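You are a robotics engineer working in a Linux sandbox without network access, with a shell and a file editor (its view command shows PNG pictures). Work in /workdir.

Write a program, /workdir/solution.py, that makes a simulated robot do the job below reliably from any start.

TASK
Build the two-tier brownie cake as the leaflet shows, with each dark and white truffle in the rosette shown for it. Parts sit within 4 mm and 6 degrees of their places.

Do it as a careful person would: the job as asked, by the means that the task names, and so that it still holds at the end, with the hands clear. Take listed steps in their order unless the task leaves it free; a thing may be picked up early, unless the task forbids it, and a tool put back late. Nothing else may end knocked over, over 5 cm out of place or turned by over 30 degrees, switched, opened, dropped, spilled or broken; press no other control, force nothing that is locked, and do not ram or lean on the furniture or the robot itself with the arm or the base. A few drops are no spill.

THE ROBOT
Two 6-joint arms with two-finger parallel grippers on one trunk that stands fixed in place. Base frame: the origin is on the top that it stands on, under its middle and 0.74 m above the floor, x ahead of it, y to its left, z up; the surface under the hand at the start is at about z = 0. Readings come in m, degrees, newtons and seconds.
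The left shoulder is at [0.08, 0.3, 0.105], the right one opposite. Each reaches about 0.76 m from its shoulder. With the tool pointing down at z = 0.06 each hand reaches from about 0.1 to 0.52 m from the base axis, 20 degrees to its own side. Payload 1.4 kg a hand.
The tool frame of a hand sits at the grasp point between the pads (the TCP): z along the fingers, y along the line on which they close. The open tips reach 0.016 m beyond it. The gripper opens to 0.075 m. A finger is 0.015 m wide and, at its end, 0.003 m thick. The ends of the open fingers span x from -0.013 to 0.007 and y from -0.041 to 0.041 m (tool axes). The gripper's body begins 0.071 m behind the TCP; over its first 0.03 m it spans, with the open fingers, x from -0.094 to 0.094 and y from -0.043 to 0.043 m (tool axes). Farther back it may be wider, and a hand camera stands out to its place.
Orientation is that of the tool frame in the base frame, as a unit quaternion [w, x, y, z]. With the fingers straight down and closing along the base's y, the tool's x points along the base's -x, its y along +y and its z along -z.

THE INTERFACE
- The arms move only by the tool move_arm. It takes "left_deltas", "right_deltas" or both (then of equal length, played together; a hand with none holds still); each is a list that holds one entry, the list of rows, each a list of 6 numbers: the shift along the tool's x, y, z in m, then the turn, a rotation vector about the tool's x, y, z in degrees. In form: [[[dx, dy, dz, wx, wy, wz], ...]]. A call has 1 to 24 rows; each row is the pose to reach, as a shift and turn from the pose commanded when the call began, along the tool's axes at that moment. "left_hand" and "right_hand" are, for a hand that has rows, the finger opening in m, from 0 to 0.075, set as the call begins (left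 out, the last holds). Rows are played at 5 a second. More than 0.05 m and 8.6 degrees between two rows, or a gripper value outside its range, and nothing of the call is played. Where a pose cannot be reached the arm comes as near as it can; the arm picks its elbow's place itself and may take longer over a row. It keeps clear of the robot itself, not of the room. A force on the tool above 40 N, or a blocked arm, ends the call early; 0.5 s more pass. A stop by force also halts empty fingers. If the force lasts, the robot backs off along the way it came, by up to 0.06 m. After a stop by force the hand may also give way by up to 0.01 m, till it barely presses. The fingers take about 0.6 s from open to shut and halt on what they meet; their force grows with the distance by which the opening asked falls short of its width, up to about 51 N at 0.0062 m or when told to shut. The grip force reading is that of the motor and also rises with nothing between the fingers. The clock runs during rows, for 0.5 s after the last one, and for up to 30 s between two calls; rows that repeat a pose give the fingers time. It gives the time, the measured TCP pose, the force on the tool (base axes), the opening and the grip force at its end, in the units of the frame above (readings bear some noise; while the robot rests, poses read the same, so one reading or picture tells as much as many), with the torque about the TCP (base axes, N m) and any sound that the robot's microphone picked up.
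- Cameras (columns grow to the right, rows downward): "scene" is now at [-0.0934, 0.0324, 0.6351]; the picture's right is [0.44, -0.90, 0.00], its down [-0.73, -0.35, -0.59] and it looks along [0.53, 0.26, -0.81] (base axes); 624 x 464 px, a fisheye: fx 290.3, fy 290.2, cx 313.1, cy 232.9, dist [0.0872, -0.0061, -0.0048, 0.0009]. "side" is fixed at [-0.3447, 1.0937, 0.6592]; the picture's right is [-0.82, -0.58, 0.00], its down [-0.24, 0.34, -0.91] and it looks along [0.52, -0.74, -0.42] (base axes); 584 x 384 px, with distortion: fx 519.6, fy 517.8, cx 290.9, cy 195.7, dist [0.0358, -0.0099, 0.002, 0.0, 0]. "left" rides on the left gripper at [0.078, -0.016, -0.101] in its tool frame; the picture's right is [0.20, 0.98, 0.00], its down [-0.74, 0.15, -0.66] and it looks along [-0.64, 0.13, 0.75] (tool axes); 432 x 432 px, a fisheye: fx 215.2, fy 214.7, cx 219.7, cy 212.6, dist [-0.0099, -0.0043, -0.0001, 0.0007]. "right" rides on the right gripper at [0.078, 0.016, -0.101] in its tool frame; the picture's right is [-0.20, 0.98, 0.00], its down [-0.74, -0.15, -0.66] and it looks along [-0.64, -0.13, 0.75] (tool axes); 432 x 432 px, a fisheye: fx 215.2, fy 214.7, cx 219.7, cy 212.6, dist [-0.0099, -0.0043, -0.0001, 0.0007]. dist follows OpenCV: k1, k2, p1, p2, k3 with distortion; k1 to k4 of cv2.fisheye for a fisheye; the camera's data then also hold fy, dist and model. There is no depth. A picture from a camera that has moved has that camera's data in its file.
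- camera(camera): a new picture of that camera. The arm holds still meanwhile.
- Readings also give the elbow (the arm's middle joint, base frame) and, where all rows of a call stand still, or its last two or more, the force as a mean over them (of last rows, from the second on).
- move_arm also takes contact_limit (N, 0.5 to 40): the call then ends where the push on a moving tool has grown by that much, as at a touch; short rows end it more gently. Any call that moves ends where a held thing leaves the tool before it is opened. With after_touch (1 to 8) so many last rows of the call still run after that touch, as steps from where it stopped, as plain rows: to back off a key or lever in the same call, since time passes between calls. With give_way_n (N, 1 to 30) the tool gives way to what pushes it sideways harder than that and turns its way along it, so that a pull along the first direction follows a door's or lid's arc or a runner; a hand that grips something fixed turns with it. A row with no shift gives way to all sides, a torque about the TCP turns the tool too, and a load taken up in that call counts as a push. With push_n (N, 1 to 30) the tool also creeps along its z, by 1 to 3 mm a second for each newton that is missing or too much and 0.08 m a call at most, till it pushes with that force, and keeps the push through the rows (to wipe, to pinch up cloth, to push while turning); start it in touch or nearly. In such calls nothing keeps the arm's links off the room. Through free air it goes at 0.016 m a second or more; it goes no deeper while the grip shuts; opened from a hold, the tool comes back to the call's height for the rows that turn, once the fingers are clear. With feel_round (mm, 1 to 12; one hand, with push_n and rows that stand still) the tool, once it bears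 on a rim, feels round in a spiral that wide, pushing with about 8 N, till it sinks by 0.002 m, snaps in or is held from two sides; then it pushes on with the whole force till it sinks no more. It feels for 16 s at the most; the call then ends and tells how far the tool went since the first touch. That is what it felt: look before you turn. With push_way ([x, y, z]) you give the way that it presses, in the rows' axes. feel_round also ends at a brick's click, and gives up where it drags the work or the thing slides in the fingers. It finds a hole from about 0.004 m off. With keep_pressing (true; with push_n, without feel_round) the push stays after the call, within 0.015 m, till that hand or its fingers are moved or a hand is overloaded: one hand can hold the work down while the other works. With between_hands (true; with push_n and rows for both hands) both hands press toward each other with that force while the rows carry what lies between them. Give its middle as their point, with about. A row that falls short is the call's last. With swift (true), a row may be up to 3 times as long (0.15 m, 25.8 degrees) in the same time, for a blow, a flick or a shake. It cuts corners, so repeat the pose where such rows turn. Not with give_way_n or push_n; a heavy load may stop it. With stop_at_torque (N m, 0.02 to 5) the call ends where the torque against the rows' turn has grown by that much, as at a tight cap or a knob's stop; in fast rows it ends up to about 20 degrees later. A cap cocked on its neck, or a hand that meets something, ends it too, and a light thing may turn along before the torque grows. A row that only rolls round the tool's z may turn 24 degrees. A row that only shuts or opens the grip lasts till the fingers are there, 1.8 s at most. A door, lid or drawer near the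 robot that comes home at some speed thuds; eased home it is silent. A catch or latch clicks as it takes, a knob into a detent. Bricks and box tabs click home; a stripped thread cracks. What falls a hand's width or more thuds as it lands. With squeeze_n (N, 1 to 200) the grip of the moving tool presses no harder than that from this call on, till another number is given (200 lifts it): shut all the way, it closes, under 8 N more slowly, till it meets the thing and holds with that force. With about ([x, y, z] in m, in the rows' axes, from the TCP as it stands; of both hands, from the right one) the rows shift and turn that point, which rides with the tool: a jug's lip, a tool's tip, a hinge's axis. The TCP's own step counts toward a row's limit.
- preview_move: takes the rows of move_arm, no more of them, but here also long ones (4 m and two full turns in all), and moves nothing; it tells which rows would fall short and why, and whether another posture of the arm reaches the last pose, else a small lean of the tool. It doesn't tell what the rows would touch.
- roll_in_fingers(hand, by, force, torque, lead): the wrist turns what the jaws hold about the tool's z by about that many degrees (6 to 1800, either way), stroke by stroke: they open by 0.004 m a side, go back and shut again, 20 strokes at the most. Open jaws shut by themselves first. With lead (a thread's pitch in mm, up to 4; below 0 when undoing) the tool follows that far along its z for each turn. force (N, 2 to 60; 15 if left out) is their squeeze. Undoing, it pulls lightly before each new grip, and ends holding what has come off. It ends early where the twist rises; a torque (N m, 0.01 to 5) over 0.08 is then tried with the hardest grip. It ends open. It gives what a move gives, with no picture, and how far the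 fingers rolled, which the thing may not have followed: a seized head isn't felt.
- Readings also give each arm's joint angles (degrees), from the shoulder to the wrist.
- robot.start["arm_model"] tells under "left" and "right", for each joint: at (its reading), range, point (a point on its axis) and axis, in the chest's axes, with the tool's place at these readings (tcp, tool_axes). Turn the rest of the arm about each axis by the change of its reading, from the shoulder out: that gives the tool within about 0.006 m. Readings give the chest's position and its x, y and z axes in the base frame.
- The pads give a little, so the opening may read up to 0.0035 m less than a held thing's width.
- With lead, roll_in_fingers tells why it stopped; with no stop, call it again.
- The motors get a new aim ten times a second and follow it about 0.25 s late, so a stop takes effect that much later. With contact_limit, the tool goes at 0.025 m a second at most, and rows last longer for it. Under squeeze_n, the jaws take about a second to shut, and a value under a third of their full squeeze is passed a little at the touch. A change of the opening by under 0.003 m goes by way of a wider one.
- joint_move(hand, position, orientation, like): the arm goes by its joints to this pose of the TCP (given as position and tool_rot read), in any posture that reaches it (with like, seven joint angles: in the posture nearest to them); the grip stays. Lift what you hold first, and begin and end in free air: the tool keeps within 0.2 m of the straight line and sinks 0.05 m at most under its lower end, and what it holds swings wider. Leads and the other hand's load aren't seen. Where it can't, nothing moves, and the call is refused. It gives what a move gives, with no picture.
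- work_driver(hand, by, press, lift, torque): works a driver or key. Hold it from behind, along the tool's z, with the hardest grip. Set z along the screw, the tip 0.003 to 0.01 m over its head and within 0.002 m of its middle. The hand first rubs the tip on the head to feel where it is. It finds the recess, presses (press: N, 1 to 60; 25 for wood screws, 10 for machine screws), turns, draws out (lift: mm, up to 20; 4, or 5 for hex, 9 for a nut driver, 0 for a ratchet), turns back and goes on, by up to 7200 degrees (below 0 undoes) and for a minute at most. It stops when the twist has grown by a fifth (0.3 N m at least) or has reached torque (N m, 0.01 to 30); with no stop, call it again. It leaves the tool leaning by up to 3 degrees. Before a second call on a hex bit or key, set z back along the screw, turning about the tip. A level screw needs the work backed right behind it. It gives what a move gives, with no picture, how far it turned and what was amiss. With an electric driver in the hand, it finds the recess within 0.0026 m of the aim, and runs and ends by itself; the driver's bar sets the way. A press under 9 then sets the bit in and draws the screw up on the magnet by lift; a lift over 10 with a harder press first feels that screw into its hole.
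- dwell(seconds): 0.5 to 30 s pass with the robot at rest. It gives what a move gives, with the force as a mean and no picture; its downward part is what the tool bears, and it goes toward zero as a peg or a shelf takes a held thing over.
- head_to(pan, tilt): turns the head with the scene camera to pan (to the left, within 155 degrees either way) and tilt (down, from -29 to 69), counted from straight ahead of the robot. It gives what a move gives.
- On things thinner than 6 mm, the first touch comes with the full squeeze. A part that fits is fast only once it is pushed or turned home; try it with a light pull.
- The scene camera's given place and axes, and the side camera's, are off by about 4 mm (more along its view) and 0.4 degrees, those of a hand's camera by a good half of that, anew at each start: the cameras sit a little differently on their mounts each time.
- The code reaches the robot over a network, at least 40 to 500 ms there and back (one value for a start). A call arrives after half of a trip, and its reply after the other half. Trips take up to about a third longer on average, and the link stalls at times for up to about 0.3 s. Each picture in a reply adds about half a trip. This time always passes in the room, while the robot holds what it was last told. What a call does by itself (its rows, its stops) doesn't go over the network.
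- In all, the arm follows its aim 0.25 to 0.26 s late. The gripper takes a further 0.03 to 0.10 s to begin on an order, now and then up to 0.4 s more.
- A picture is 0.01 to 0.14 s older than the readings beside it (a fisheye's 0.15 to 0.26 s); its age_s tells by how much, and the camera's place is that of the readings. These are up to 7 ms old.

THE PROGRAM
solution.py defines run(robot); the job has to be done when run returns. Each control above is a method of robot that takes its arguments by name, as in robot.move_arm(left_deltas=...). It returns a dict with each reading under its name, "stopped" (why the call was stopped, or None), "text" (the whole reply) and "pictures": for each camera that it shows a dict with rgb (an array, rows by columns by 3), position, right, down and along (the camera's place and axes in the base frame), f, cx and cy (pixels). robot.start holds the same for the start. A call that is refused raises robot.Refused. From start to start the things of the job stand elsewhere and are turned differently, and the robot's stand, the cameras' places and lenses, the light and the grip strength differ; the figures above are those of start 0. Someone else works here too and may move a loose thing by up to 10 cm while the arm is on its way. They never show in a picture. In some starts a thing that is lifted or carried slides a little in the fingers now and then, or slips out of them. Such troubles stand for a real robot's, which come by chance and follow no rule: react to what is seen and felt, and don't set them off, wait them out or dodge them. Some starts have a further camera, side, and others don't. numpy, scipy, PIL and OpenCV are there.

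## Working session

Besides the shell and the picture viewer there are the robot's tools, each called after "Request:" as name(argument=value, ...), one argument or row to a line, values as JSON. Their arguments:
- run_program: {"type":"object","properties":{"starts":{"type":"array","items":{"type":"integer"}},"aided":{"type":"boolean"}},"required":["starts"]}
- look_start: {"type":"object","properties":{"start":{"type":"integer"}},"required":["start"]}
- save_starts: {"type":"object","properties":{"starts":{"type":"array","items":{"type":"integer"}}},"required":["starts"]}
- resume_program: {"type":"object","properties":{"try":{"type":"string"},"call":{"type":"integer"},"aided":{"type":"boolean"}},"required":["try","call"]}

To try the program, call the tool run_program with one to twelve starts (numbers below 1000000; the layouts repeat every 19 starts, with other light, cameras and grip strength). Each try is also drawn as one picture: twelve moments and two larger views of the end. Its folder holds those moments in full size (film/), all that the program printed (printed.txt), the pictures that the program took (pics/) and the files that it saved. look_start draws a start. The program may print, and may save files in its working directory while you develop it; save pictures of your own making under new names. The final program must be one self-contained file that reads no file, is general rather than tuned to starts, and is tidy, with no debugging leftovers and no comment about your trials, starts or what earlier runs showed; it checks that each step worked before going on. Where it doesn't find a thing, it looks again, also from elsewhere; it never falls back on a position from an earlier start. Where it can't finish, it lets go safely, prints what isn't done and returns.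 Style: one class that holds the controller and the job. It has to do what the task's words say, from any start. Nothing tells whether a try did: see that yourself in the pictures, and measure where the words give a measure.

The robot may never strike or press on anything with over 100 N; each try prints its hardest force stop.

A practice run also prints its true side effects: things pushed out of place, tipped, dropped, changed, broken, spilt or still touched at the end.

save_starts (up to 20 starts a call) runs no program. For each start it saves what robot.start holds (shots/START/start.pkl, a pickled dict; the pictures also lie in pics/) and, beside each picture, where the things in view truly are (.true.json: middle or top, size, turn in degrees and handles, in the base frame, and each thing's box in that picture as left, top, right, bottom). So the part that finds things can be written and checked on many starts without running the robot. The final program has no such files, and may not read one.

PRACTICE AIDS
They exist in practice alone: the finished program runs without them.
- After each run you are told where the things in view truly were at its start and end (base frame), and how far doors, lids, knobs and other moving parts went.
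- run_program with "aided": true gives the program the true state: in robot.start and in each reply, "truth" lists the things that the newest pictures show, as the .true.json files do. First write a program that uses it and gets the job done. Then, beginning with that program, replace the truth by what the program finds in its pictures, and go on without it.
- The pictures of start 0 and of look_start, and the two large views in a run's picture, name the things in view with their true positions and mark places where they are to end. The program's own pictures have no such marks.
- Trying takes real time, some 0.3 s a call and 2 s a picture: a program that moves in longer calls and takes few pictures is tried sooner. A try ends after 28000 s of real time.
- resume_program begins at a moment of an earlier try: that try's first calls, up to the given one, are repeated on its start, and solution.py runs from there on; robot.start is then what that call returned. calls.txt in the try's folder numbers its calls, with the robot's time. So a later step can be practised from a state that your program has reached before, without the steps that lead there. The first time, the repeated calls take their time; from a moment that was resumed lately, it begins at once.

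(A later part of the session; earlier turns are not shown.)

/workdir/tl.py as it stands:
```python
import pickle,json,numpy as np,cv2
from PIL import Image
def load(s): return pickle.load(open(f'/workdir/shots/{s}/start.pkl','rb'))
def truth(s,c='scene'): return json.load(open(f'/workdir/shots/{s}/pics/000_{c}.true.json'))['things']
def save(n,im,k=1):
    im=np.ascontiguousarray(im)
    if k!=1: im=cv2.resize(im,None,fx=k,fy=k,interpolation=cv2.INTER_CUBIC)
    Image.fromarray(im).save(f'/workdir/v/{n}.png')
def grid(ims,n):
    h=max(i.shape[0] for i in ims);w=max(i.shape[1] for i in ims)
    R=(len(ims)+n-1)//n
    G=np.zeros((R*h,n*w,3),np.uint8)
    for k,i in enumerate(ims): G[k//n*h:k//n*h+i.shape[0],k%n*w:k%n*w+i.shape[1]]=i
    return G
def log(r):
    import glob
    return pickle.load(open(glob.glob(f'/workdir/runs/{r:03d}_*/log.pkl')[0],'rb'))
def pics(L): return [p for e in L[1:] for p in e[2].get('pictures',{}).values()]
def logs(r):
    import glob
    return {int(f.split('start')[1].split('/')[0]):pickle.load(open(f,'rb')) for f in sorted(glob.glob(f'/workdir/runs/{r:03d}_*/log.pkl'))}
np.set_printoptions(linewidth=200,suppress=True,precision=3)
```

```bash
cd /workdir && cat src/e_motion.py src/f_look.py
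```

```text
# ------------------------------------------------------------------ the controller and the job

class Trouble(Exception):
    """A step did not work; the caller looks again and tries anew."""


class CakeBuilder:
    def __init__(self, robot):
        self.robot = robot
        self.random = np.random.default_rng(0)
        self.arms = [make_arm(name, robot.start) for name in ("left", "right")]
        self.note(robot.start)
        self.scene_errors = np.zeros(6)
        self.things = [Record(kind=sort, T=None, base=None, site=None) for sort in LOOSE]
        self.things += [Record(kind=sort, T=None, base=self.the(on), local=local, site=None) for sort, on, local in STORED]
        self.cake = self.the(CAKE)
        doubts = [ARM_DOUBT, ARM_DOUBT, spread(5, 0.45)] + [LOST] * len(self.things)
        self.doubt = np.diag(np.concatenate(doubts) ** 2)
        slots = np.split(np.arange(len(self.doubt)), np.cumsum([len(part) for part in doubts]))
        self.arms[0].slots, self.arms[1].slots, self.scene_slots = slots[:3]
        for thing, own in zip(self.things, slots[3:]):
            thing.slots, thing.failed = own, []
        self.greys = {}

    # -------------------------------------------------------------- where the things are

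    def the(self, sort):
        return next(thing for thing in self.things if thing.kind is sort)

    def is_held(self, thing):
        return any(thing is arm.held for arm in self.arms)

    def missing(self):
        return [thing for thing in self.things if thing.T is None and thing.base is None and not self.is_held(thing)]

    def put(self, thing, T, base=None):
        """Notes a thing's new pose, on the table or on a base that it then moves with; None if it is not known."""
        thing.T, thing.base, thing.site = T, base, None
        thing.local = None if base is None else inverse(base.T) @ T
        self.doubt[thing.slots] = self.doubt[:, thing.slots] = 0
        self.doubt[thing.slots, thing.slots] = LOST ** 2
        self.settle()

    def settle(self):
        for thing in self.things:
            if thing.base is not None:
                thing.T = None if thing.base.T is None else thing.base.T @ thing.local

    def bodies(self, *but):
        """All things whose place is known, those in a hand too."""
        poses = [(thing, thing.T) for thing in self.things if thing.T is not None]
        poses += [(arm.held, self.tool(arm) @ arm.grip) for arm in self.arms if arm.held]
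        return [placed(body, T) for thing, T in poses if not any(thing is one for one in but) for body in thing.kind.bodies]

    # -------------------------------------------------------------- readings

    def call(self, control, **arguments):
        try:
            reply = getattr(self.robot, control)(**arguments)
        except self.robot.Refused as refusal:
            raise Trouble(f"{control} was refused: {refusal}") from None
        self.note(reply)
        return reply

    def note(self, reply):
        """Takes the motors' angles from the joint readings, refined by the tool's pose; both are rounded."""
        for arm in self.arms:
            if f"{arm.name}_position" in reply:
                turn = Rotation.from_quat(np.roll(reply[f"{arm.name}_tool_rot"], -1)).as_rotvec()
                arm.reading = pose(reply[f"{arm.name}_position"], turn)
                arm.angles, arm.width = list(reply[f"{arm.name}_joint angles"]), reply[f"{arm.name}_grip_width"]
                angles, grain = np.array(arm.angles)[JOINTS], spread(0.05, 0.035)
                effect, miss = levers(arm, angles) / grain, gap(arm.reading, read_tool(arm, angles)) / grain
                self.locate(arm, angles + np.linalg.solve(effect @ effect.T + np.eye(6) / 0.04 ** 2, effect @ miss))

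    def locate(self, arm, motors):
        """The links follow the motors only once the play between them is taken up."""
        arm.motors = motors
        arm.aim = arm.aim if arm.synced else motors
        arm.q = arm.q.clip(motors - PLAY, motors + PLAY)

    def tool(self, arm):
        return true_tool(arm, arm.q)

    def other(self, arm):
        return self.arms[arm is self.arms[0]]

    # -------------------------------------------------------------- moving

    def sync(self, arm):
        """Rows count from the pose last commanded; a move by joints makes that pose known."""
        aim = arm.motors
        T = read_tool(arm, aim)
        self.call("joint_move", hand=arm.name, position=T[:3, 3].tolist(), like=arm.angles,
                  orientation=np.roll(Rotation.from_matrix(T[:3, :3]).as_quat(), 1).tolist())
        arm.aim, arm.synced = aim, True

    def play(self, arm, aims, opening=None, **options):
        """Sends the motors through these aims, one row each, or more where a step is long."""
        if opening is not None:
            arm.opening = float(np.clip(opening, 0, OPEN))
            options[f"{arm.name}_hand"] = arm.opening
        aims = np.vstack([arm.aim, aims])
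        poses = read_tool(arm, aims)
        steps = gap(poses[1:], poses[:-1])
        counts = 1 + np.maximum(np.linalg.norm(steps[:, :3], axis=1) / 0.046, np.linalg.norm(steps[:, 3:], axis=1) / 0.14)
        aims = np.vstack([np.linspace(a, b, int(n) + 1)[1:] for a, b, n in zip(aims, aims[1:], counts)])
        for first in range(0, len(aims), 24):
            part = aims[first:first + 24]
            rows = gap(inverse(read_tool(arm, arm.aim)) @ read_tool(arm, part), np.eye(4)) / ([1] * 3 + [DEG] * 3)
            for aim in part:
                arm.aim, arm.q = aim, arm.q.clip(aim - 2 * FRICTION - PLAY, aim + 2 * FRICTION + PLAY)
            reply = self.call("move_arm", **{f"{arm.name}_deltas": [rows.tolist()]}, **options)
            short = [key for key in reply if "out of reach" in key]
            if reply["stopped"] or short:
                arm.aim, arm.synced = arm.motors, False
                raise Trouble(f"the {arm.name} arm stopped: {reply['stopped'] or reply[short[0]]}")

    def drive(self, arm, path, rest=3, free=True, **options):
        """Follows the postures, aiming each joint ahead by as much as its friction has lately held it back.

        Only a move that is free of any touch, and comes to rest, tells about the friction.
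        """
        if not arm.synced:
            self.sync(arm)
        last, aims = arm.q, [arm.aim]
        for q in path:
            moving = np.abs(q - last) > 0.05
            arm.way, last = np.where(moving, np.sign(q - last), arm.way), np.where(moving, q, last)
            aims.append(np.where(moving, last + arm.sag + arm.way * (arm.friction + PLAY), aims[-1]))
        self.play(arm, aims[1:] + aims[-1:] * rest, **options)
        if rest and free:
            lag = (arm.aim - arm.motors - arm.sag - arm.way * arm.friction).clip(-0.3, 0.3) * (aims[-1] != aims[0])
            arm.sag = (arm.sag + 0.35 * lag).clip(-0.5, 0.5)
            arm.friction = (arm.friction + 0.2 * lag * arm.way).clip(0.6 * FRICTION, 1.5 * FRICTION)

    def slide(self, arm, goal, step=0.012, **options):
        """Moves the tool straight to the goal."""
        start = self.tool(arm)
        way = gap(goal, start)
        count = int(max(np.linalg.norm(way[:3]) / step, np.linalg.norm(way[3:]) / (4 * DEG))) + 1
        parts = np.linspace(0, 1, count + 1)[1:, None]
        poses = pose(start[:3, 3] + parts * way[:3], parts * way[3:]) @ pose(-start[:3, 3]) @ start
        path, _ = solve(arm, poses, arm.q)
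        if leeway(arm, path).min() < min(-1.5, leeway(arm, arm.q) - 0.5):
            raise Trouble(f"the {arm.name} arm cannot reach there")
        self.drive(arm, path, **options)

    def line_up(self, arm, goal, point, turn_deg, height):
        """Creeps on, that high over the goal, until lowering the shoulder alone takes this point of the tool there.

        A joint that starts jerks, the more so if it has to turn back; so as few of them move as will do.
        """
        grain = spread(0.4, [1.5, 1.5, turn_deg])
        choices = np.array([(a, 1, *b) for a, *b in product((0, 1), repeat=5)])
        for _ in range(6):
            T, effect = self.tool(arm), levers(arm, arm.q, point) / grain
            miss = np.r_[(carry(goal, point[None]) - carry(T, point[None]))[0], gap(goal, T)[3:]] / grain
            steps = miss @ np.linalg.pinv(effect * choices[..., None])
            jerks = np.where(steps * arm.way > 0, 0.06, 0.09 + PLAY / 4) * choices * [1, 0, 1, 1, 1, 1]
            best = (((miss - steps @ effect) ** 2).sum(1) + jerks ** 2 @ (effect ** 2).sum(1)).argmin()
            self.say("  lu", (miss - miss[2] / effect[1, 2] * effect[1]) * grain * ([1e3] * 3 + [57] * 3), "h %.1f" % (-miss[2] * .4), steps[best], level=3)  #DEV
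            if best == 0:
                break
            step = steps[best]
            step[1] += height / grain[2] / effect[1, 2]
            step[1] *= abs(step[1]) > 0.25
            self.drive(arm, [arm.q + step])

    def sink(self, arm, point, z):
        """Lowers this point of the tool to the height z by the shoulder alone, which does not stray sideways."""
        drop = z - carry(self.tool(arm), point[None])[0, 2]
        step = np.eye(6)[1] * drop / levers(arm, arm.q, point)[1, 2]
        self.drive(arm, np.linspace(arm.q, arm.q + step, int(abs(drop) / 0.003) + 2)[1:], free=False)

    def set_fingers(self, arm, opening, rows=3, **options):
        """Opens or shuts the fingers with the motors at ease, so that the hand does not spring."""
        if not arm.synced:
            self.sync(arm)
        self.play(arm, [arm.motors + arm.sag] * rows, opening, **options)

    # -------------------------------------------------------------- finding a way

    def room(self, arm, q, opening, load=None, but=(), alone=False):
        """The least room round the arm in each of the postures q."""
        balls = arm_balls(arm, q, opening, load)
        room = np.minimum(clearance(balls, self.bodies(arm.held, *but) + [POLE]),
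                          (balls[..., 2] - balls[..., 3])[..., 2:].min(-1))
        trunk = np.concatenate([balls[..., :7, :3], balls[..., :1, :3] * [0, 0, 0.5] + arm.points[0] * [1, 1, 0]], -2)
        palm = balls[..., 17:17 + len(PALM_BALLS), None, :]
        folded = np.linalg.norm(palm[..., :3] - trunk[..., None, :, :], axis=-1) - palm[..., 3]
        room = np.minimum(room, 4 * (folded.min((-1, -2)) - 0.056))
        if not alone:
            mate = arm_balls(self.other(arm), self.other(arm).q, OPEN)
            mate, own = mate[mate[:, 3] > 0.012], balls[..., balls.reshape((-1,) + balls.shape[-2:])[0, :, 3] > 0.012, :]
            apart = np.linalg.norm(own[..., None, :3] - mate[:, :3], axis=-1) - own[..., 3:] - mate[:, 3]
            room = np.minimum(room, apart.min((-1, -2)) - 0.02)
        return room

    def load(self, sort, grip):
        return np.c_[carry(grip, sort.balls[:, :3]), sort.balls[:, 3]]

    def travel(self, arm, goal, opening=None):
        """Takes the arm to the posture goal along the shortest way found that keeps clear of everything."""
        load = self.load(arm.held.kind, arm.grip) if arm.held else None
        wide = max(arm.width, opening or 0)
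        weights = np.array([1, 1.2, 1, 0.7, 0.6, 0.5])
        floor = 0.1 if self.missing() else 0.05

        def rooms(path):
            """The room to all that is known, and the height over whatever may stand on the table unknown."""
            balls = arm_balls(arm, path, wide, load)[:, 14:]
            return np.array([self.room(arm, path, wide, load), (balls[..., 2] - balls[..., 3]).min(1) - floor])

        ends = rooms(np.array([arm.q, goal]))

        def trace(corners, step):
            run = np.r_[0, np.cumsum(np.linalg.norm(np.diff(corners, axis=0) * weights, axis=1) + 1e-6)]
            at = run[-1] * step(run[-1])
            return np.stack([np.interp(at, run, column) for column in corners.T], 1), at

        def is_clear(corners, margin):
            for spacing in (8, 1.5):
                path, at = trace(corners, lambda length: np.linspace(0, 1, int(length / spacing) + 2))
                needed = np.minimum(ends[:, :1] + at * 0.8 * MM, ends[:, 1:] + (at[-1] - at) * 0.8 * MM).clip(None, margin)
                if (rooms(path) < needed - 1.5 * MM).any():
                    return False
            return True

        raises = np.array([[0, -a, a * k, -a * m, 0, 0] for a in (6, 13, 22, 34) for k, m in ((0, 0), (0.7, 0.3))] + [[0] * 6])
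        plain = [np.array([arm.q, arm.q + a, goal + b, goal]) for a, b in product(raises, raises)]
        odd = [np.array([arm.q, arm.q + a, (arm.q + goal) / 2 + c, goal + b, goal]) for a, b, c in zip(
            self.random.choice(raises, 150), self.random.choice(raises, 150),
            self.random.normal([0, -25, 10, -15, 0, 0], [25, 15, 20, 20, 10, 20], (150, 6)))]
        for margin, ways in ((0.025, plain), (0.025, odd), (0.012, plain + odd)):
            ways = [way for way in ways if leeway(arm, way).min() >= min(0, leeway(arm, way[[0, -1]]).min())]
            for way in sorted(ways, key=lambda way: np.linalg.norm(np.diff(way, axis=0) * weights, axis=1).sum()):
                if is_clear(way, margin):
                    path, _ = trace(way, lambda length: (1 - np.cos(np.linspace(0, np.pi, int(length / 3.2) + 3)[1:])) / 2)
                    return self.drive(arm, path, opening=opening)
        raise Trouble(f"no clear way for the {arm.name} arm")

    def park(self, arm, swing=0):
        goal = PARKED + np.eye(6)[0] * swing
        if np.abs(arm.q - goal).max() > 4:
            self.travel(arm, goal)

    def go(self, arm, q, opening=None):
        self.park(self.other(arm))
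        self.travel(arm, q, opening)

    # -------------------------------------------------------------- looking

    def eye(self, arm, source, errors):
        """A camera's true pose: a hand camera's from the arm's posture, the scene camera's from its given pose."""
        if arm is None:
            return source @ pose(errors[..., :3], errors[..., 3:])
        return true_tool(arm, source, errors) @ arm.mount @ pose(errors[..., 12:15], errors[..., 15:])

    def look(self, arm=None, masked=True):
        """A view from this arm's hand, or from the head."""
        name = arm.name if arm else "scene"
        picture = self.call("camera", camera=name)["pictures"][name]
        given = camera_pose(picture)
        if arm:
            arm.mount = inverse(arm.reading) @ given if arm.mount is None else arm.mount
            self.doubt[arm.slots[:6], arm.slots[:6]] += 0.02 ** 2
            self.locate(arm, solve(arm, given @ inverse(arm.mount), arm.motors, read_tool, 3)[0])
        view = make_view(picture, given)
        view.arm, view.source = arm, arm.q if arm else given
        self.refresh(view)
        for each in self.arms if masked else []:
            balls = arm_balls(each, each.q, each.width)[:10 if each is arm else None]
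            balls = np.vstack([balls, beads(50, (0, 0, 20), (0, 0, 70)) + np.r_[each.points[0, :2], 0, 0]])
            distances = np.linalg.norm(balls[:, :3] - view.T[:3, 3], axis=1)
            sizes = view.focus[0] * (balls[:, 3] + (0.006 if each.calibrated else 0.014)) / distances
            for pixel, size in zip(project(view, balls[:, :3]), sizes):
                cv2.circle(view.blind, tuple(pixel.clip(-5000, 5000).astype(int).tolist()), int(size) + 1, 1, -1)
        grey = table_grey(view, self.bodies())
        self.greys[name] = self.greys.get(name, np.full(3, 128)) if grey is None else grey
        view.hue = hues(view.tone, self.greys[name])
        return view

    def refresh(self, view):
        arm = view.arm
        view.T = self.eye(arm, view.source, arm.errors if arm else self.scene_errors)
        if arm:
            view.tool = true_tool(arm, view.source)
            view.bodies = hand_bodies(view.tool, arm.width)

    def learn(self, view, thing, fit):
        """A Kalman step on the errors of arms and cameras and on the things' places, from one view of one thing."""
        arm = view.arm
        errors = arm.errors if arm else self.scene_errors
        own = np.r_[arm.slots if arm else self.scene_slots, thing.slots]
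        seen = inverse(view.T) @ fit.T

        def nudged(T, change):
            return upright(T[:3, 3] + change * [1, 1, 0], change[..., 2] / DEG) @ pose(-T[:3, 3]) @ T

        def misfit(x):
            return gap(self.eye(arm, view.source, errors + x[..., :-3]) @ seen, nudged(thing.T, x[..., -3:]))

        loose = spread(0.3, 0.06) if thing is self.cake else spread(8, 2) if thing.kind is LEAFLET else spread(0.5 if arm else 3, 0.3)
        noise = np.linalg.inv(fit.info + np.eye(6)) * (1 if thing is self.cake else 2) + np.diag(loose ** 2)
        for moved in (False, True):
            doubt = self.doubt.copy()
            doubt[thing.slots, thing.slots] += moved * LOST ** 2
            x = np.zeros(len(doubt))
            for _ in range(3):
                slope = (misfit(x[own] + 1e-5 * np.eye(len(own))) - misfit(x[own])).T / 1e-5
                surprise = slope @ x[own] - misfit(x[own])
                wander = slope[:, :6] * (0.07 if arm else 0)
                expected = slope @ doubt[np.ix_(own, own)] @ slope.T + noise + wander @ wander.T
                gain = doubt[:, own] @ slope.T @ np.linalg.inv(expected)
                x = gain @ surprise
            fit.surprise = surprise @ np.linalg.solve(expected, surprise); fit.moved = moved
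            if fit.surprise < 40:
                self.doubt = doubt - gain @ expected @ gain.T
                self.scene_errors = self.scene_errors + x[self.scene_slots]
                for each in self.arms:
                    each.errors = each.errors + x[each.slots]
                for each in self.things:
                    each.T = None if each.T is None else nudged(each.T, x[each.slots])
                self.settle()
                self.refresh(view)
                fit.T = view.T @ seen
                return True
        return False

    def see(self, view, thing, rough=False):
        """Finds the thing near its known place and learns from it; returns its pose as this view shows it, or None."""
        sort, bodies = thing.kind, self.bodies(thing)
        if thing.base is not None and thing.base.kind in (RACK, HOLDER):
            T = self.see(view, thing.base)
            return None if T is None else T @ thing.local
        near = spread([5, 5, 2], [0.6, 0.6, 3]), lambda: level_moves(view, thing.T, 0.013)
        wide = spread(30, 6), lambda: camera_swings(view, thing.T)
        for doubt, moves in [wide] if rough else [near, wide] if sort is CAKE and view.arm else [near]:
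            fit = match(view, sort, thing.T, doubt, bodies, moves())
            self.last = fit  #DEV
            if fit.score < 0.5 or fit.share < (0.12 if sort is CAKE else 0.3):
                continue
            if thing.base is not None:
                return fit.T
            if colouring(view, sort, fit.T, bodies) > 0.25 and self.learn(view, thing, fit):
                steady = match(view, sort, thing.T, spread([2, 2, 0.6], [0.15, 0.15, 1]), bodies)
                return steady.T if steady.score > 0.5 else fit.T
        return None

    def review(self, view):
        """Follows the things on the table that this view shows, drops those that are gone and looks for the missing."""
        for thing in self.things:
            if thing.T is None or thing.base is not None or (view.arm and thing.kind is LEAFLET):
                continue
            points, bodies = carry(thing.T, thing.kind.patches[0][0]), self.bodies(thing)
            close = not view.arm or np.linalg.norm(thing.T[:3, 3] - view.T[:3, 3]) < 0.35
            if close and visible(view, points, bodies, 4 * MM).mean() > 0.7 and self.see(view, thing) is None:
                if colouring(view, thing.kind, thing.T, bodies) < 0.35 or not (view.arm or thing is self.cake):
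                    self.say("GONE", thing.kind.name, thing.T[:3, 3] * 1e3)  #DEV
                    self.put(thing, None)
        for thing in self.missing():
            fit = sighting(view, thing.kind, self.bodies()) if thing.kind.ring is not None else None
            if fit:
                self.say("found", thing.kind.name, fit.T[:3, 3] * 1e3, "m%.2f s%.2f h%.2f" % (fit.merit, fit.score, fit.share), level=2)  #DEV
                self.put(thing, upright(fit.T[:3, 3] * [1, 1, 0], heading(fit.T[:3, 0])))
                self.learn(view, thing, fit)

    def survey(self):
        """Looks over the table from the head, and from the hands, swinging the arms about while anything is missing."""
        ready = [arm for arm in self.arms if arm.calibrated]
        for swing in (0, -60, -95, -30, 50) if ready else (0, -60):
            for arm in self.arms:
                self.park(arm, swing)
            for arm in [None] + ready:
                self.review(self.look(arm))
                if not self.missing():
                    return

    def require(self, thing):
        if thing.T is None:
            raise Trouble(f"the {thing.kind.name} is not to be seen")

    def viewpoints(self, arm, target, distances, pitches=range(0, 61, 10)):
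        """The postures, clear of everything, from which the hand's camera has the target before the fingertips."""
        turns, pitches, distances = np.array(list(product(range(-90, 91, 15), pitches, distances))).T
        poses = pointing(target, heading(target - arm.points[0]) + turns, pitches) @ pose(-np.outer(distances, UP) - [0.035, 0, 0])
        q, good = solve(arm, poses)
        good[good] = self.room(arm, q[good], OPEN, alone=True) > (0.03 if arm.calibrated else 0.045)
        return Record(q=q[good], turns=turns[good], pitches=pitches[good], distances=distances[good])

    def calibrate(self, arm):
        """Learns the arm's errors by viewing the cake from several sides."""
        wishes = [(0, 20, 0.12), (-60, 10, 0.11), (60, 10, 0.11), (45, 40, 0.12), (0, 0, 0.09), (-45, 40, 0.12), (0, 40, 0.2)]
        seen = 0
        for turn, pitch, distance in wishes + wishes[:3]:
            spots = self.viewpoints(arm, self.cake.T[:3, 3] + CAKE_TOP * UP, (0.09, 0.11, 0.13, 0.16, 0.2, 0.25, 0.32))
            if seen == len(wishes) or not len(spots.q):
                break
            cost = np.abs(spots.turns - turn) / 2 + np.abs(spots.pitches - pitch) + np.abs(spots.distances - distance) * 400
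            self.go(arm, spots.q[cost.argmin()], OPEN)
            if self.see(self.look(arm), self.cake, rough=seen < 3) is None:
                self.say("cake not seen %.2f %.2f" % (self.last.score, self.last.share))  #DEV
                self.survey()
                self.require(self.cake)
            else:
                seen += 1
        arm.calibrated = seen >= 3
```

```bash
cd /workdir && cat src/g_handle.py src/h_place.py; cat dev_base.py; cat sd; cat t6.py
```

```text
    # -------------------------------------------------------------- planning a move

    def strain(self, arm, poses, heights, opening, but, load=None):
        """How awkward these tool poses are, each also raised by the heights; infinite where one cannot be had."""
        stack = np.stack([lifted(poses, height) for height in heights], 1)
        q, good = solve(arm, stack)
        good = good.all(1)
        cost = np.full(len(poses), np.inf)
        if good.any():
            kept = q[good]
            room = self.room(arm, kept, opening, but=but, alone=True).min(1)
            if load is not None:
                room = np.minimum(room, self.room(arm, kept[:, -1], opening, load, but, alone=True))
            reach = np.linalg.norm(poses[good, :2, 3] - arm.points[0, :2], axis=1)
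            cost[good] = ((kept[:, 0, 5] / 70) ** 2 + ((kept[:, 0, 4] - 90) / 30) ** 2 + (reach / 0.48) ** 4
                          + (10 - leeway(arm, kept).min(1)).clip(0) / 4 + (12 - room / MM).clip(0) / 3
                          + np.where(room > 2 * MM, 0, np.inf) + np.where(leeway(arm, kept).min(1) > 1.5, 0, np.inf))
        return cost, q[:, -1]

    def grasps(self, thing):
        """Tool poses whose fingers close on the thing, with their pitches."""
        sort, T = thing.kind, thing.T
        yaws = heading(T[:3, 0]) + (np.array([0, 180]) if sort is PLAQUE else np.arange(0, 360, 15))
        yaws, pitches = np.array(list(product(yaws, range(-48, 65, 4) if sort is PLAQUE else range(0, 73, 8)))).T
        rise = sort.tips + (5 * np.cos(pitches * DEG) + 8 * np.abs(np.sin(pitches * DEG))) * MM
        return pointing(T[:3, 3] + np.outer(rise, UP), yaws, pitches) @ pose([MM, 0, -11 * MM]), pitches

    def landings(self, arm, thing, grip, seats, entry):
        """How awkward it is to put the thing, held with this grip, in each of the seats."""
        sort = thing.kind
        heights = [6 * MM, entry + 0.01, max(entry + APPROACH, sort.height - sort.tips + 0.008)]
        return self.strain(arm, seats @ inverse(grip), heights, sort.width + LETTING_GO, [thing], self.load(sort, grip))[0]

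    def plan(self, thing, seats, entry):
        """The easiest way for one hand to take the thing to one of the seats, or None."""
        sort, best = thing.kind, None
        poses, pitches = self.grasps(thing)
        for arm in self.arms:
            costs, above = self.strain(arm, poses, [2 * MM, hover(sort) / 2, hover(sort)], gape(sort), [thing])
            costs += ((pitches - 8) / 22) ** 2 + 50 * (not arm.calibrated)
            for failure in thing.failed:
                costs += 10 * (failure.arm is arm) * (np.linalg.norm(gap(poses, failure.grasp)[:, 3:], axis=1) < 20 * DEG)
            tried = set()
            for k in np.argsort(costs)[:np.isfinite(costs).sum()]:
                grip = inverse(poses[k]) @ thing.T
                key = tuple((grip[:3, 0 if sort is PLAQUE else 2] * 2).round(1))
                if key in tried or (best and costs[k] > best.cost):
                    continue
                tried.add(key)
                cost = costs[k] + self.landings(arm, thing, grip, seats, entry).min()
                if cost < (best.cost if best else np.inf):
                    best = Record(cost=cost, thing=thing, arm=arm, grip=grip, grasp=poses[k], above=above[k])
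                    best.pitch = pitches[k]  #DEV
        return best

    # -------------------------------------------------------------- picking up

    def pick(self, plan):
        arm, thing, sort = plan.arm, plan.thing, plan.thing.kind
        thing.failed.append(plan)
        self.go(arm, plan.above, OPEN)
        for last in (False, True):
            view = self.look(arm)
            if not last:
                self.review(view)
            T = None if thing.T is None else self.see(view, thing)
            self.tell("see", thing, T)  #DEV
            if T is None or np.linalg.norm(gap(T, plan.grasp @ plan.grip)[:3]) > 0.025:
                raise Trouble(f"the {sort.name} is not where it was")
            grasp = pose(carry(T, sort.tips * UP[None])[0] - carry(thing.T, sort.tips * UP[None])[0]) @ thing.T @ inverse(plan.grip)
            if self.room(arm, solve(arm, lifted(grasp, 2 * MM), arm.q)[0], gape(sort), but=[thing]) < -2 * MM:
                raise Trouble(f"there is no room round the {sort.name}")
            if not last:
                self.slide(arm, lifted(grasp, hover(sort) - 0.012), opening=gape(sort))
        self.slide(arm, lifted(grasp, 0.008), step=0.008)
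        for _ in range(3):
            self.slide(arm, grasp, step=0.004)
            if np.abs(gap(self.tool(arm), grasp)[:3]).max() < 1.2 * MM:
                break
        self.say("at grasp", gap(self.tool(arm), grasp) * ([1e3] * 3 + [57] * 3), level=2)  #DEV
        grip = centred(inverse(self.tool(arm)) @ T, sort)
        self.set_fingers(arm, 0, rows=7, squeeze_n=sort.squeeze)
        if not sort.width - 5 * MM < arm.width < sort.width + 3 * MM:
            raise Trouble(f"the fingers did not close on the {sort.name}")
        self.put(thing, None)
        arm.held, arm.grip = thing, grip
        self.see_load(self.look(arm), 2, 0.7)
        self.slide(arm, lifted(self.tool(arm), 0.02), step=0.005, rest=0, free=False)
        self.slide(arm, lifted(self.tool(arm), hover(sort) - 0.02))
        thing.failed.pop()

    def see_load(self, view, level=0.7, down=5.0):
        """Measures how the held thing sits between the fingers; level and down are the doubts about that, in mm."""
        arm, sort = view.arm, view.arm.held.kind
        if arm.width < sort.width - 5 * MM:
            raise Trouble(f"the {sort.name} has slipped out")
        axes = upright(view.tool[:3, 3], heading(view.tool[:3, 1]) - 90)
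        shifts = np.array(list(product(np.linspace(-2, 2, 7) * level, [0], np.linspace(-3, 2, 31) * down))) * MM
        fit = match(view, sort, view.tool @ arm.grip, spread([level, 0.5, down], [0.6, 2, 0.6]), self.bodies(arm.held),
                    axes @ pose(shifts) @ inverse(axes), axes, 0.6 * MM)
        self.say("load", gap(inverse(axes) @ fit.T, inverse(axes) @ view.tool @ arm.grip) * ([1e3] * 3 + [57] * 3), "s%.2f h%.2f w%.1f" % (fit.score, fit.share, arm.width * 1e3), self.versus(sort, fit.T), level=2)  #DEV
        if fit.score > 0.4:
            arm.grip = inverse(view.tool) @ fit.T

    def see_sockets(self, arm):
        """Shows the plate's underside to the other hand, to learn how its three sockets are turned."""
        mate, plans = self.other(arm), []
        for place in block((240, 310, 380), np.array([0, 70, 140]) * arm.side, (250, 310)):
            toward = heading(mate.points[0] - place)
            plates = upright(place, toward) @ pose(turn=[0, -22 * DEG, 0]) @ upright([0, 0, 0], np.arange(0.0, 360, 20))
            costs, shown = self.strain(arm, plates @ inverse(arm.grip), [0], arm.width, [], self.load(PLATE, arm.grip))
            yaws, pitches = np.array(list(product(toward + 180 + np.arange(-30, 31, 15), (70, 80, 90, 100)))).T
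            more, viewing = self.strain(mate, pointing(place, yaws, pitches) @ pose([0.06, 0, -0.085]), [0], OPEN, [])
            more += ((pitches - 95) / 20) ** 2
            plans.append((costs.min() + more.min(), shown[costs.argmin()], viewing[more.argmin()]))
        for cost, shown, viewing in sorted(plans, key=lambda plan: plan[0])[:4]:
            if np.isfinite(cost):
                self.go(arm, shown)
                self.see_load(self.look(arm))
                self.travel(mate, viewing, OPEN)
                view, T = self.look(mate, masked=False), self.tool(arm) @ arm.grip
                shifts, yaws = np.linspace(-8, 8, 13) * MM, np.arange(-60.0, 60, 3)
                moves = upright(np.array(list(product(shifts, shifts, [0])))[:, None], yaws).reshape(-1, 4, 4)
                fit = match(view, SOCKETS, T, spread(4, [1.5, 1.5, 60]), [], T @ moves @ inverse(T), T)
                self.say("sockets", gap(inverse(T) @ fit.T, np.eye(4)) * ([1e3] * 3 + [57] * 3), "s%.2f h%.2f yaw %.1f" % (fit.score, fit.share, heading(fit.T[:3, 0])), self.versus(PLATE, fit.T))  #DEV
                if fit.score > 0.6 and fit.share > 0.6:
                    arm.grip = arm.grip @ upright([0, 0, 0], heading((inverse(T) @ fit.T)[:3, 0]))
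                    return
        raise Trouble("the plate's sockets could not be seen")

    # -------------------------------------------------------------- putting in place

    def seats(self, site):
        self.require(self.the(site.on))
        return self.the(site.on).T @ site.T @ site.spins

    def see_seat(self, view, site, spin):
        """Where this view shows the place of a part; what it goes on is sought anew if it has been moved."""
        support = self.the(site.on)
        if support is not self.cake:
            self.see(view, self.cake)
        T = self.see(view, support)
        self.tell("see", support, T)  #DEV
        if T is None:
            raise Trouble(f"the {support.kind.name} is not where it was")
        return T @ site.T @ spin

    def place(self, arm, site):
        thing, seats = arm.held, self.seats(site)
        costs = self.landings(arm, thing, arm.grip, seats, site.entry)
        if not np.isfinite(costs.min()):
            raise Trouble(f"the {thing.kind.name} cannot be put in place as it is held")
        spin, seat = site.spins[costs.argmin()], seats[costs.argmin()]
        self.go(arm, solve(arm, lifted(seat, site.entry + APPROACH) @ inverse(arm.grip))[0])
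        for nudge in np.vstack([np.zeros((2, 3)), around(3) * 1.5 * MM, around(3, 60) * 2.5 * MM]):
            for last in (False, True):
                view = self.look(arm)
                self.see_load(view)
                seat = self.see_seat(view, site, spin)
                goal, foot = pose(nudge) @ lifted(seat, site.entry - 0.003) @ inverse(arm.grip), arm.grip[:3, 3]
                if not last:
                    q = solve(arm, goal, arm.q)[0]
                    self.slide(arm, true_tool(arm, q + np.eye(6)[1] * 0.01 / levers(arm, q, foot)[1, 2]), step=0.005)
            self.line_up(arm, goal, foot, 1.5 if len(site.spins) <= 3 else 8, 0.007)
            self.sink(arm, foot, seat[2, 3] + site.entry - 0.007)
            if self.lower(arm, seat, site.entry):
                break
            self.slide(arm, lifted(seat, site.entry + 0.012) @ inverse(arm.grip), step=0.005)
        else:
            raise Trouble(f"the {thing.kind.name} does not go in")
        self.let_go(arm, self.the(site.on))
        self.inspect(arm, thing, site, spin)

    def lower(self, arm, seat, entry):
        """Lowers the load step by step till it bears; tells whether it has gone in, and not stuck on the rim."""
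        def height():
            return (self.tool(arm) @ arm.grip)[2, 3] - seat[2, 3]

        stalls = 0
        self.say("sunk", (self.tool(arm) @ arm.grip - seat)[:3, 3] * 1e3, level=2)  #DEV
        while stalls < 2 and -0.002 < height() < entry - 0.0025:
            before = height()
            self.slide(arm, lifted(seat, max(before - 0.007, -0.005)) @ inverse(arm.grip), step=0.0035, free=False)
            self.say("  down", (self.tool(arm) @ arm.grip - seat)[:3, 3] * 1e3, level=3)  #DEV
            stalls = stalls + 1 if before - height() < 0.002 else 0
            if stalls and height() < 0.004:
                break
        self.say("seat" if height() < max(0.004, entry - 0.012) else "BLOCKED", (self.tool(arm) @ arm.grip - seat)[:3, 3] * 1e3)  #DEV
        return height() < max(0.004, entry - 0.012)

    def let_go(self, arm, base=None):
        thing = arm.held
        self.set_fingers(arm, 0, rows=1)
        self.put(thing, self.tool(arm) @ arm.grip, base)
        arm.held = None
        self.set_fingers(arm, thing.kind.width + LETTING_GO, rows=4)
        self.slide(arm, lifted(self.tool(arm), 0.012), step=0.005, rest=0)
        self.slide(arm, lifted(self.tool(arm), thing.kind.height - thing.kind.tips - 0.004), opening=thing.kind.width + 0.02)

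    def inspect(self, arm, thing, site, spin):
        """Counts the step as done if the part is seen in its place."""
        self.set_fingers(arm, OPEN, rows=2)
        view = self.look(arm)
        seat = self.see_seat(view, site, spin)
        fit = match(view, thing.kind, seat, spread([2.5, 2.5, 1.5], 3), self.bodies(thing), level_moves(view, seat, 0.008))
        self.say("CHECK", thing.kind.name, gap(fit.T, seat) * ([1e3] * 3 + [57] * 3), "s%.2f h%.2f" % (fit.score, fit.share), self.versus(thing.kind, seat))  #DEV
        support = self.the(site.on)
        self.put(thing, support.T @ site.T @ spin, support)
        thing.site = site

    # -------------------------------------------------------------- the job

    def do_step(self, site):
        arm = next((arm for arm in self.arms if arm.held), None)
        if arm is None:
            if self.missing():
                self.survey()
            seats = self.seats(site)
            plans = [self.plan(thing, seats, site.entry) for thing in self.things
                     if thing.kind is site.kind and thing.site is None and thing.T is not None]
            plan = min(filter(None, plans), key=lambda plan: plan.cost, default=None)
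            if plan is None:
                raise Trouble(f"no {site.kind.name} can be taken to its place")
            self.say("===", site.kind.name, plan.arm.name, "pitch", plan.pitch, "cost %.1f" % plan.cost)  #DEV
            arm = plan.arm
            self.pick(plan)
        if site.kind is PLATE:
            self.see_sockets(arm)
        self.place(arm, site)

    def recover(self):
        """After trouble: frees the hands of what they do not hold, raises them and looks over the table."""
        for arm in self.arms:
            self.set_fingers(arm, 0 if arm.held else arm.opening, rows=2)
            if arm.held and arm.width < arm.held.kind.width - 5 * MM:
                arm.held = None
            if not arm.held and arm.opening == 0:
                self.set_fingers(arm, arm.width + LETTING_GO)
            if self.room(arm, arm.q, arm.width, self.load(arm.held.kind, arm.grip) if arm.held else None) < 0.01:
                self.slide(arm, lifted(self.tool(arm), 0.04), free=False)
        self.survey()

    def undone(self):
        return [site for site in STEPS if not any(thing.site is site for thing in self.things)]

    def build(self):
        self.call("head_to", pan=0, tilt=54)
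        troubles, upset = 0, True
        while self.undone() and troubles < 6:
            try:
                if upset:
                    self.recover()
                for arm in self.arms:
                    if not arm.calibrated:
                        self.require(self.cake)
                        self.calibrate(arm)
                self.do_step(self.undone()[0])
                troubles, upset = 0, False
            except Trouble as trouble:
                self.say("TROUBLE", trouble)  #DEV
                troubles, upset = troubles + 1, True
        for arm in self.arms:
            self.park(arm)
        if self.undone():
            print("Not done:", ", ".join(site.kind.name for site in self.undone()))


# ================================================================== DEV
import pickle, time, traceback
np.set_printoptions(linewidth=200, suppress=True, precision=1)
NAMES = {'glazed brownie cake': CAKE, 'cake pillar': PILLAR, 'tier plate': PLATE, 'brownie layer': BROWNIE, 'coffee sponge layer': COFFEE,
         'iced top layer': ICED, 'pink candle': CANDLE, 'chocolate plaque': PLAQUE, 'dark truffle': DARK, 'white truffle': WHITE}
LOG = []; SAID = []
_match = match
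def match(view, sort, guess, doubt, bodies, moves=None, pivot=None, margin=1.5 * MM):
    r = _match(view, sort, guess, doubt, bodies, moves, pivot, margin)
    LOG.append(('match', dict(views=[(view.id, view.T.copy(), view.bodies)], kind=sort.name, guess=guess, doubt=doubt, bodies=[(b.planes.astype('f4'), b.middle, b.radius) for b in bodies if np.linalg.norm(b.middle - guess[:3, 3]) < .15 + b.radius],
                              reach=moves is not None, pivot=pivot, margin=margin, T=r.T.copy(), score=r.score, share=r.share)))
    return r
class Dev(CakeBuilder):
    calls = 0; clock = 0; truth = []
    def call(self, control, **k):
        self.calls += 1; r = super().call(control, **k); self.clock = r.get('time_s', self.clock)
        if 'truth' in r: self.truth = r['truth']
        if r.get('stopped') or 'thud' in r['text'] or 'click' in r['text']: self.say('NOTE', r.get('stopped'), [l for l in r['text'].split('\n') if 'thud' in l or 'click' in l])
        LOG.append(('call', dict(n=self.calls, control=control, args=k, reply={a: b for a, b in r.items() if a not in ('pictures', 'text')},
                                 arms=[dict(q=a.q.copy(), aim=a.aim.copy(), tool=self.tool(a), errors=a.errors.copy(), grip=a.grip, held=a.held and a.held.kind.name) for a in self.arms])))
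        return r
    def look(self, arm=None, **k):
        v = super().look(arm, **k); v.id = self.calls
        LOG.append(('view', dict(id=v.id, rgb=v.rgb, blind=np.packbits(v.blind), T=v.T.copy(), focus=v.focus, centre=v.centre, bend=v.bend, arm=arm and arm.name, source=v.source,
                                 tool=getattr(v, 'tool', None), width=arm and arm.width, truth=self.truth, mount=arm and arm.mount, grey=self.greys[arm.name if arm else 'scene'],
                                 things=[(t.kind.name, t.T, None if t.base is None else t.base.kind.name, getattr(t, 'local', None), t.site is not None) for t in self.things])))
        return v
    def say(self, *a, level=1):
        SAID.append('%d[%d %.0fs] ' % (level, self.calls, self.clock) + ' '.join(map(str, a)))
    def tell(self, what, thing, T):
        f = getattr(self, 'last', None)
        if f: self.say(what, thing.kind.name, None if T is None or thing.T is None else gap(T, thing.T) * ([1e3] * 3 + [57] * 3), 's%.2f h%.2f chi %.0f%s' % (f.score, f.share, getattr(f, 'surprise', -1), ' MOVED' * getattr(f, 'moved', 0)), level=2 if T is not None else 1)
    def versus(self, sort, T):
        c = T[:3, 3] + T[:3, 2] * sort.height / 2; C = [t for t in self.truth if NAMES.get(t['name']) is sort]
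        if not C: return ''
        t = min(C, key=lambda t: np.linalg.norm(c - t['centre'])); return 'TRUE %s tilt %s yaw %s' % (((t['centre'] - c) * 1e3).round(0), t['tilt'], t['yaw'])
def run(robot):
    b = Dev(robot); t = time.process_time()
    try: b.build()
    except Exception: b.say('CRASH', traceback.format_exc()[-1200:])
    b.say('cpu', round(time.process_time() - t)); pickle.dump(LOG, open('log.pkl', 'wb')); open('said.txt', 'w').write('\n'.join(SAID) + '\n')
    print(SAID[-1], 'troubles', sum('TROUBLE' in s for s in SAID), 'crash' * any('CRASH' in s for s in SAID))
#!/bin/bash
# sd run start maxlevel [from to]
f=$(ls -d /workdir/runs/$(printf %03d $1)_start$2)/said.txt
awk -v L=${3:-1} -v A=${4:-0} -v B=${5:-99999} '{ if (match($0,/^[0-9]\[[0-9]+/)) {l=substr($0,1,1); n=substr($0,3,RLENGTH-2)+0; s=substr($0,2)} else s=$0; if (l<=L && n>=A && n<=B) print s}' $f | sed -E 's/ +/ /g; s/\[ /[/g; s/ \]/]/g; s/\. / /g; s/\.\]/]/g; s/ [0-9]+s\]/]/' | cut -c1-${W:-170}
from dv2 import *
import time,sys
for st in map(int,sys.argv[1:]) if sys.argv[1:] else range(19):
    b=filled(st); o=''; t0=time.time()
    for site in STEPS:
        seats=b.seats(site); C=[t for t in b.things if t.kind is site.kind and t.site is None]; P=[b.plan(t,seats,site.entry) for t in C if t.T is not None]
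        p=min(filter(None,P),key=lambda p:p.cost,default=None); t=p.thing if p else C[0]
        o+=' %s%d/%.0f'%(p.arm.name[0],p.pitch,p.cost) if p else ' NONE-'+site.kind.name[:5]+(str((t.T[:2,3]*1e3).round()) if t.T is not None else '?')
        b.put(t,seats[0],b.the(site.on)); t.site=site
    print(st,o,round(time.time()-t0),flush=True)
```

```bash
cd /workdir && cat vm.py dv.py dv2.py t20.py; ls runs runs/*015*; ls shots | head -50
```

```text
from dv2 import *
import sys
# vm.py run start id:kind ...
L=Log(int(sys.argv[1]),int(sys.argv[2])); ims=[]
for a in sys.argv[3:]:
    a=a.split(':'); i=int(a[0]); i=min(L.views,key=lambda j:abs(j-i))
    if len(a)==1: r=L.views[i]['rgb']; r=r[::-1,::-1] if L.views[i]['arm'] else r[40:464,100:524]; im=cv2.resize(r,(312,312),interpolation=cv2.INTER_AREA); cv2.putText(im,str(i),(2,12),0,.42,(255,255,0),1); ims.append(im); continue
    ms=[m for m in L.matches if m['views'][0][0]==i and m['kind'].startswith(a[1])]; ms=ms if len(a)>2 and a[2]=='*' else [ms[int(a[2]) if len(a)>2 and a[2] else -1]]
    for m in ms: ims.append(over(L.mv(m)[0],KINDS[m['kind']],m['T'],m['bodies'],312,text='%d %s s%.2f h%.2f'%(i,m['kind'][:7],m['score'],m['share']),margin=m['margin'],pad=float(a[3]) if len(a)>3 else 1.4,gamma=.85))
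save('m',grid(ims,min(6,len(ims))))
import glob,pickle,sys
exec(''.join(open(f).read() for f in sorted(glob.glob('/workdir/src/[a-z]_*.py'))))
import tl; from tl import save,grid
KINDS={k.name:k for k in(RACK,HOLDER,LEAFLET,SOCKETS,CAKE,PILLAR,PLATE,BROWNIE,COFFEE,ICED,CANDLE,PLAQUE,DARK,WHITE)}
class Log:
    def __init__(s,r,st=None):
        f=sorted(glob.glob(f'/workdir/runs/{r:03d}_start{"*" if st is None else st}/log.pkl'))[0]; s.L=pickle.load(open(f,'rb')); s.dir=f[:-8]
        s.calls=[e[1] for e in s.L if e[0]=='call']; s.views={e[1]['id']:e[1] for e in s.L if e[0]=='view'}; s.matches=[e[1] for e in s.L if e[0]=='match']
        for m in s.matches: m['bodies']=[Record(planes=b[0].astype(float),middle=b[1],radius=b[2]) if type(b) is tuple else b for b in m['bodies']]
    def view(s,i,T=None,bodies=None):
        v=s.views[i]; rgb=v['rgb']
        return Record(id=i,rgb=rgb,tone=cv2.GaussianBlur(rgb.astype(np.float32),(0,0),.7),blind=np.unpackbits(v['blind'])[:rgb[...,0].size].reshape(rgb.shape[:2]),T=v['T'] if T is None else T,
            focus=v['focus'],centre=v['centre'],bend=v['bend'],bodies=(hand_bodies(v['tool'],v['width']) if v['arm'] else []) if bodies is None else bodies,tool=v['tool'],name=v['arm'],source=v['source'],hue=hues(cv2.GaussianBlur(rgb.astype(np.float32),(0,0),.7),v.get('grey',128)))
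    def mv(s,m): return [s.view(*a) for a in m['views']]
    def redo(s,m,**k):
        a={n:m[n] for n in('guess','doubt','bodies','reach','spins','pivot','margin')}; a.update(k); return match(s.mv(m),KINDS[m['kind']],**a)
def over(v,sort,T,bodies=(),size=320,flip=True,text='',dots=True,pad=1.25,margin=1.5*MM,gamma=.75):
    P=carry(T,np.vstack([o[0] for o in sort.outlines]) if sort is not CAKE else lathe((100,55))); u=project(v,P); c=(u.min(0)+u.max(0))/2; r=max(np.ptp(u,axis=0).max()/2*pad,14); k=size/2/r*(-1 if flip and v.name else 1)
    A=np.array([[k,0,size/2-k*c[0]],[0,k,size/2-k*c[1]]]); im=cv2.warpAffine((255*(v.rgb/255.)**gamma).astype(np.uint8),A,(size,size),flags=cv2.INTER_CUBIC)
    if dots:
        try:
            for p in outline(v,sort,T,list(bodies),margin).pixels: cv2.circle(im,tuple(((p-c)*k*16+size*8).astype(int).tolist()),14,(0,255,0),-1,cv2.LINE_AA,4)
        except Exception as e: pass
    cv2.putText(im,text,(2,12),0,.42,(255,255,0),1,cv2.LINE_AA); return im
def show(L,ms,name='m',n=6,size=300,**k):
    ims=[]
    for m in ms:
        v=L.mv(m)[-1]; ims.append(over(v,KINDS[m['kind']],m['T'],m['bodies'],size,text='%d %s s%.2f h%.2f'%(v.id,m['kind'][:7],m['score'],m['share']),margin=m['margin'],**k))
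    save(name,grid(ims,n))
NAMES = {'glazed brownie cake': CAKE, 'cake pillar': PILLAR, 'tier plate': PLATE, 'brownie layer': BROWNIE, 'coffee sponge layer': COFFEE,
         'iced top layer': ICED, 'pink candle': CANDLE, 'chocolate plaque': PLAQUE, 'dark truffle': DARK, 'white truffle': WHITE}

def offline(st):
    s=tl.load(st%19); b=CakeBuilder(Record(start=s)); TT=[]
    for c in('scene','side','left','right'):
        try: TT+=tl.truth(st%19,c)
        except Exception: pass
    fill(b,TT)
    for a in b.arms: a.mount=inverse(a.reading)@camera_pose(s['pictures'][a.name])
    return b
def replay_view(b,L,i):
    v=L.view(i); d=L.views[i]; v.arm=None if d['arm'] is None else b.arms[d['arm']=='right']
    if v.arm: v.arm.mount=d['mount']; v.arm.width=d['width']
    b.refresh(v); return v
from dv import *
class Refused(Exception): pass
class Off(CakeBuilder):
    level=1
    def say(s,*a,level=1):
        if level<=s.level: print(*a)
    def call(s,control,**k): return dict(pictures=s.pics)
def off(st):
    s=tl.load(st); b=Off(Record(start=s,Refused=Refused)); b.pics=s['pictures']; return b
def truths(st):
    TT={}
    for c in('scene','side','left','right'):
        try: TT.update({(t['name'],tuple(t['centre'])):t for t in tl.truth(st,c)})
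        except Exception: pass
    return list(TT.values())
def draw(b,v,k=1.5):
    im=cv2.resize(v.rgb,None,fx=k,fy=k,interpolation=cv2.INTER_CUBIC); m=cv2.resize(v.blind,im.shape[1::-1],interpolation=0)>0; im[m]=im[m]*[.8,.8,1]
    for t in b.things:
        if t.T is not None:
            for p in outline(v,t.kind,t.T,b.bodies(t),1.5*MM).pixels: cv2.circle(im,tuple(((p*k+(k-1)/2)*16).astype(int).tolist()),10,(0,255,0),-1,cv2.LINE_AA,4)
    return im
def report(b,TT):
    o=''
    for t in b.things:
        if t.T is None: o+=' -'+t.kind.name[:5]*(t.base is None); continue
        C=[x for x in TT if NAMES.get(x['name']) is t.kind]
        if C:
            x=min(C,key=lambda x:np.linalg.norm(x['centre'][:2]-t.T[:2,3])); e=np.linalg.norm(x['centre'][:2]-t.T[:2,3])*1e3; y=wrapped(x['yaw']-heading(t.T[:3,0]))*(t.kind in(CAKE,PLAQUE))
            o+=' %d'%e if e<22 and abs(y)<5 else ' BAD-%s(%d,%d)'%(t.kind.name[:5],e,y)
    return o
def logged(b,L,i):
    d=L.views[i]; c=L.calls[i-1]
    for a,x in zip(b.arms,c['arms']): a.q=x['q']; a.errors=x['errors']; a.width=[k['reply'][a.name+'_grip_width'] for k in L.calls[:i] if a.name+'_grip_width' in k['reply']][-1]
    G=d['T'] if d['arm'] else d['source']; name=d['arm'] or 'scene'
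    b.pics={name:dict(rgb=d['rgb'],f=d['focus'][0],fy=d['focus'][1],cx=d['centre'][0],cy=d['centre'][1],dist=list(d['bend'][3::-1]),position=G[:3,3],right=G[:3,0],down=G[:3,1],along=G[:3,2])}
    if not d['arm']: return b.look()
    a=b.arms[d['arm']=='right']; a.mount=d['mount']; keep=b.locate; b.locate=lambda *x:None; a.q=d['source']; v=b.look(a); b.locate=keep; return v
def filled(st):
    b=off(st); TT=truths(st%19)+truths(st%19+19); C=np.array([t['centre'] for t in TT if t['name']=='pink candle'][0])*[1,1,0]
    b.the(HOLDER).T=pose(C); b.the(RACK).T=pose(C+[.075,.61,0]); b.the(LEAFLET).T=upright(C+[.165,.345,0],0)
    for s in (st%19,st%19+19):
        o=off(s); o.review(o.look())
        if o.the(LEAFLET).T is not None: b.the(LEAFLET).T=o.the(LEAFLET).T
    for t in TT:
        k=NAMES.get(t['name']); T=upright(np.array(t['centre'])*[1,1,0],t['yaw'])
        if k and not any(x.kind is k and x.T is not None and np.linalg.norm(x.T[:3,3]-T[:3,3])<.01 for x in b.things):
            f=[x for x in b.things if x.kind is k and x.T is None and x.base is None]
            if f: f[0].T=T
    b.settle()
    for a in b.arms: a.calibrated=True; a.q=PARKED.copy()
    return b
from dv2 import *
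L=Log(15,39); ims=[]
def redo(i,k,doubt,mv=.008,n=-1):
    m=[m for m in L.matches if m['views'][0][0]==i and m['kind'].startswith(k)][n]; v=L.mv(m)[0]; K=KINDS[m['kind']]
    f=match(v,K,m['guess'],doubt,m['bodies'],level_moves(v,m['guess'],mv),m['pivot'],m['margin']); print(i,k,gap(f.T,m['guess'])*([1e3]*3+[57]*3),'s%.2f h%.2f'%(f.score,f.share))
    ims.append(over(v,K,f.T,m['bodies'],312,margin=m['margin'],pad=1.4,text=str(i)))
for i,k in ((266,'white'),(292,'dark'),(324,'white'),(356,'dark'),(87,'pil'),(123,'pil'),(229,'pil')): redo(i,k,spread([2.5,2.5,1.5],8))
for i,k in ((250,'white'),(252,'white'),(280,'dark'),(308,'white'),(340,'dark')): redo(i,k,spread(1.2,1),.003)
save('m',grid(ims,6))
runs:
002_start0
003_start0
004_start0
005_start16
005_start3
005_start9
006_start0
007_start9
008_start9
009_start0
009_start12
009_start14
010_start0
010_start6
010_start9
011_start0
011_start3
012_start0
012_start3
013_start0
013_start6
013_start9
015_start39

runs/015_start39:
calls.txt
film
film.png
log.pkl
pics
printed.txt
said.txt
solution.py
0
1
10
11
12
13
14
15
16
17
18
19
2
20
21
22
23
24
25
26
27
28
29
3
30
31
32
33
34
35
36
37
38
4
5
6
7
8
9
```

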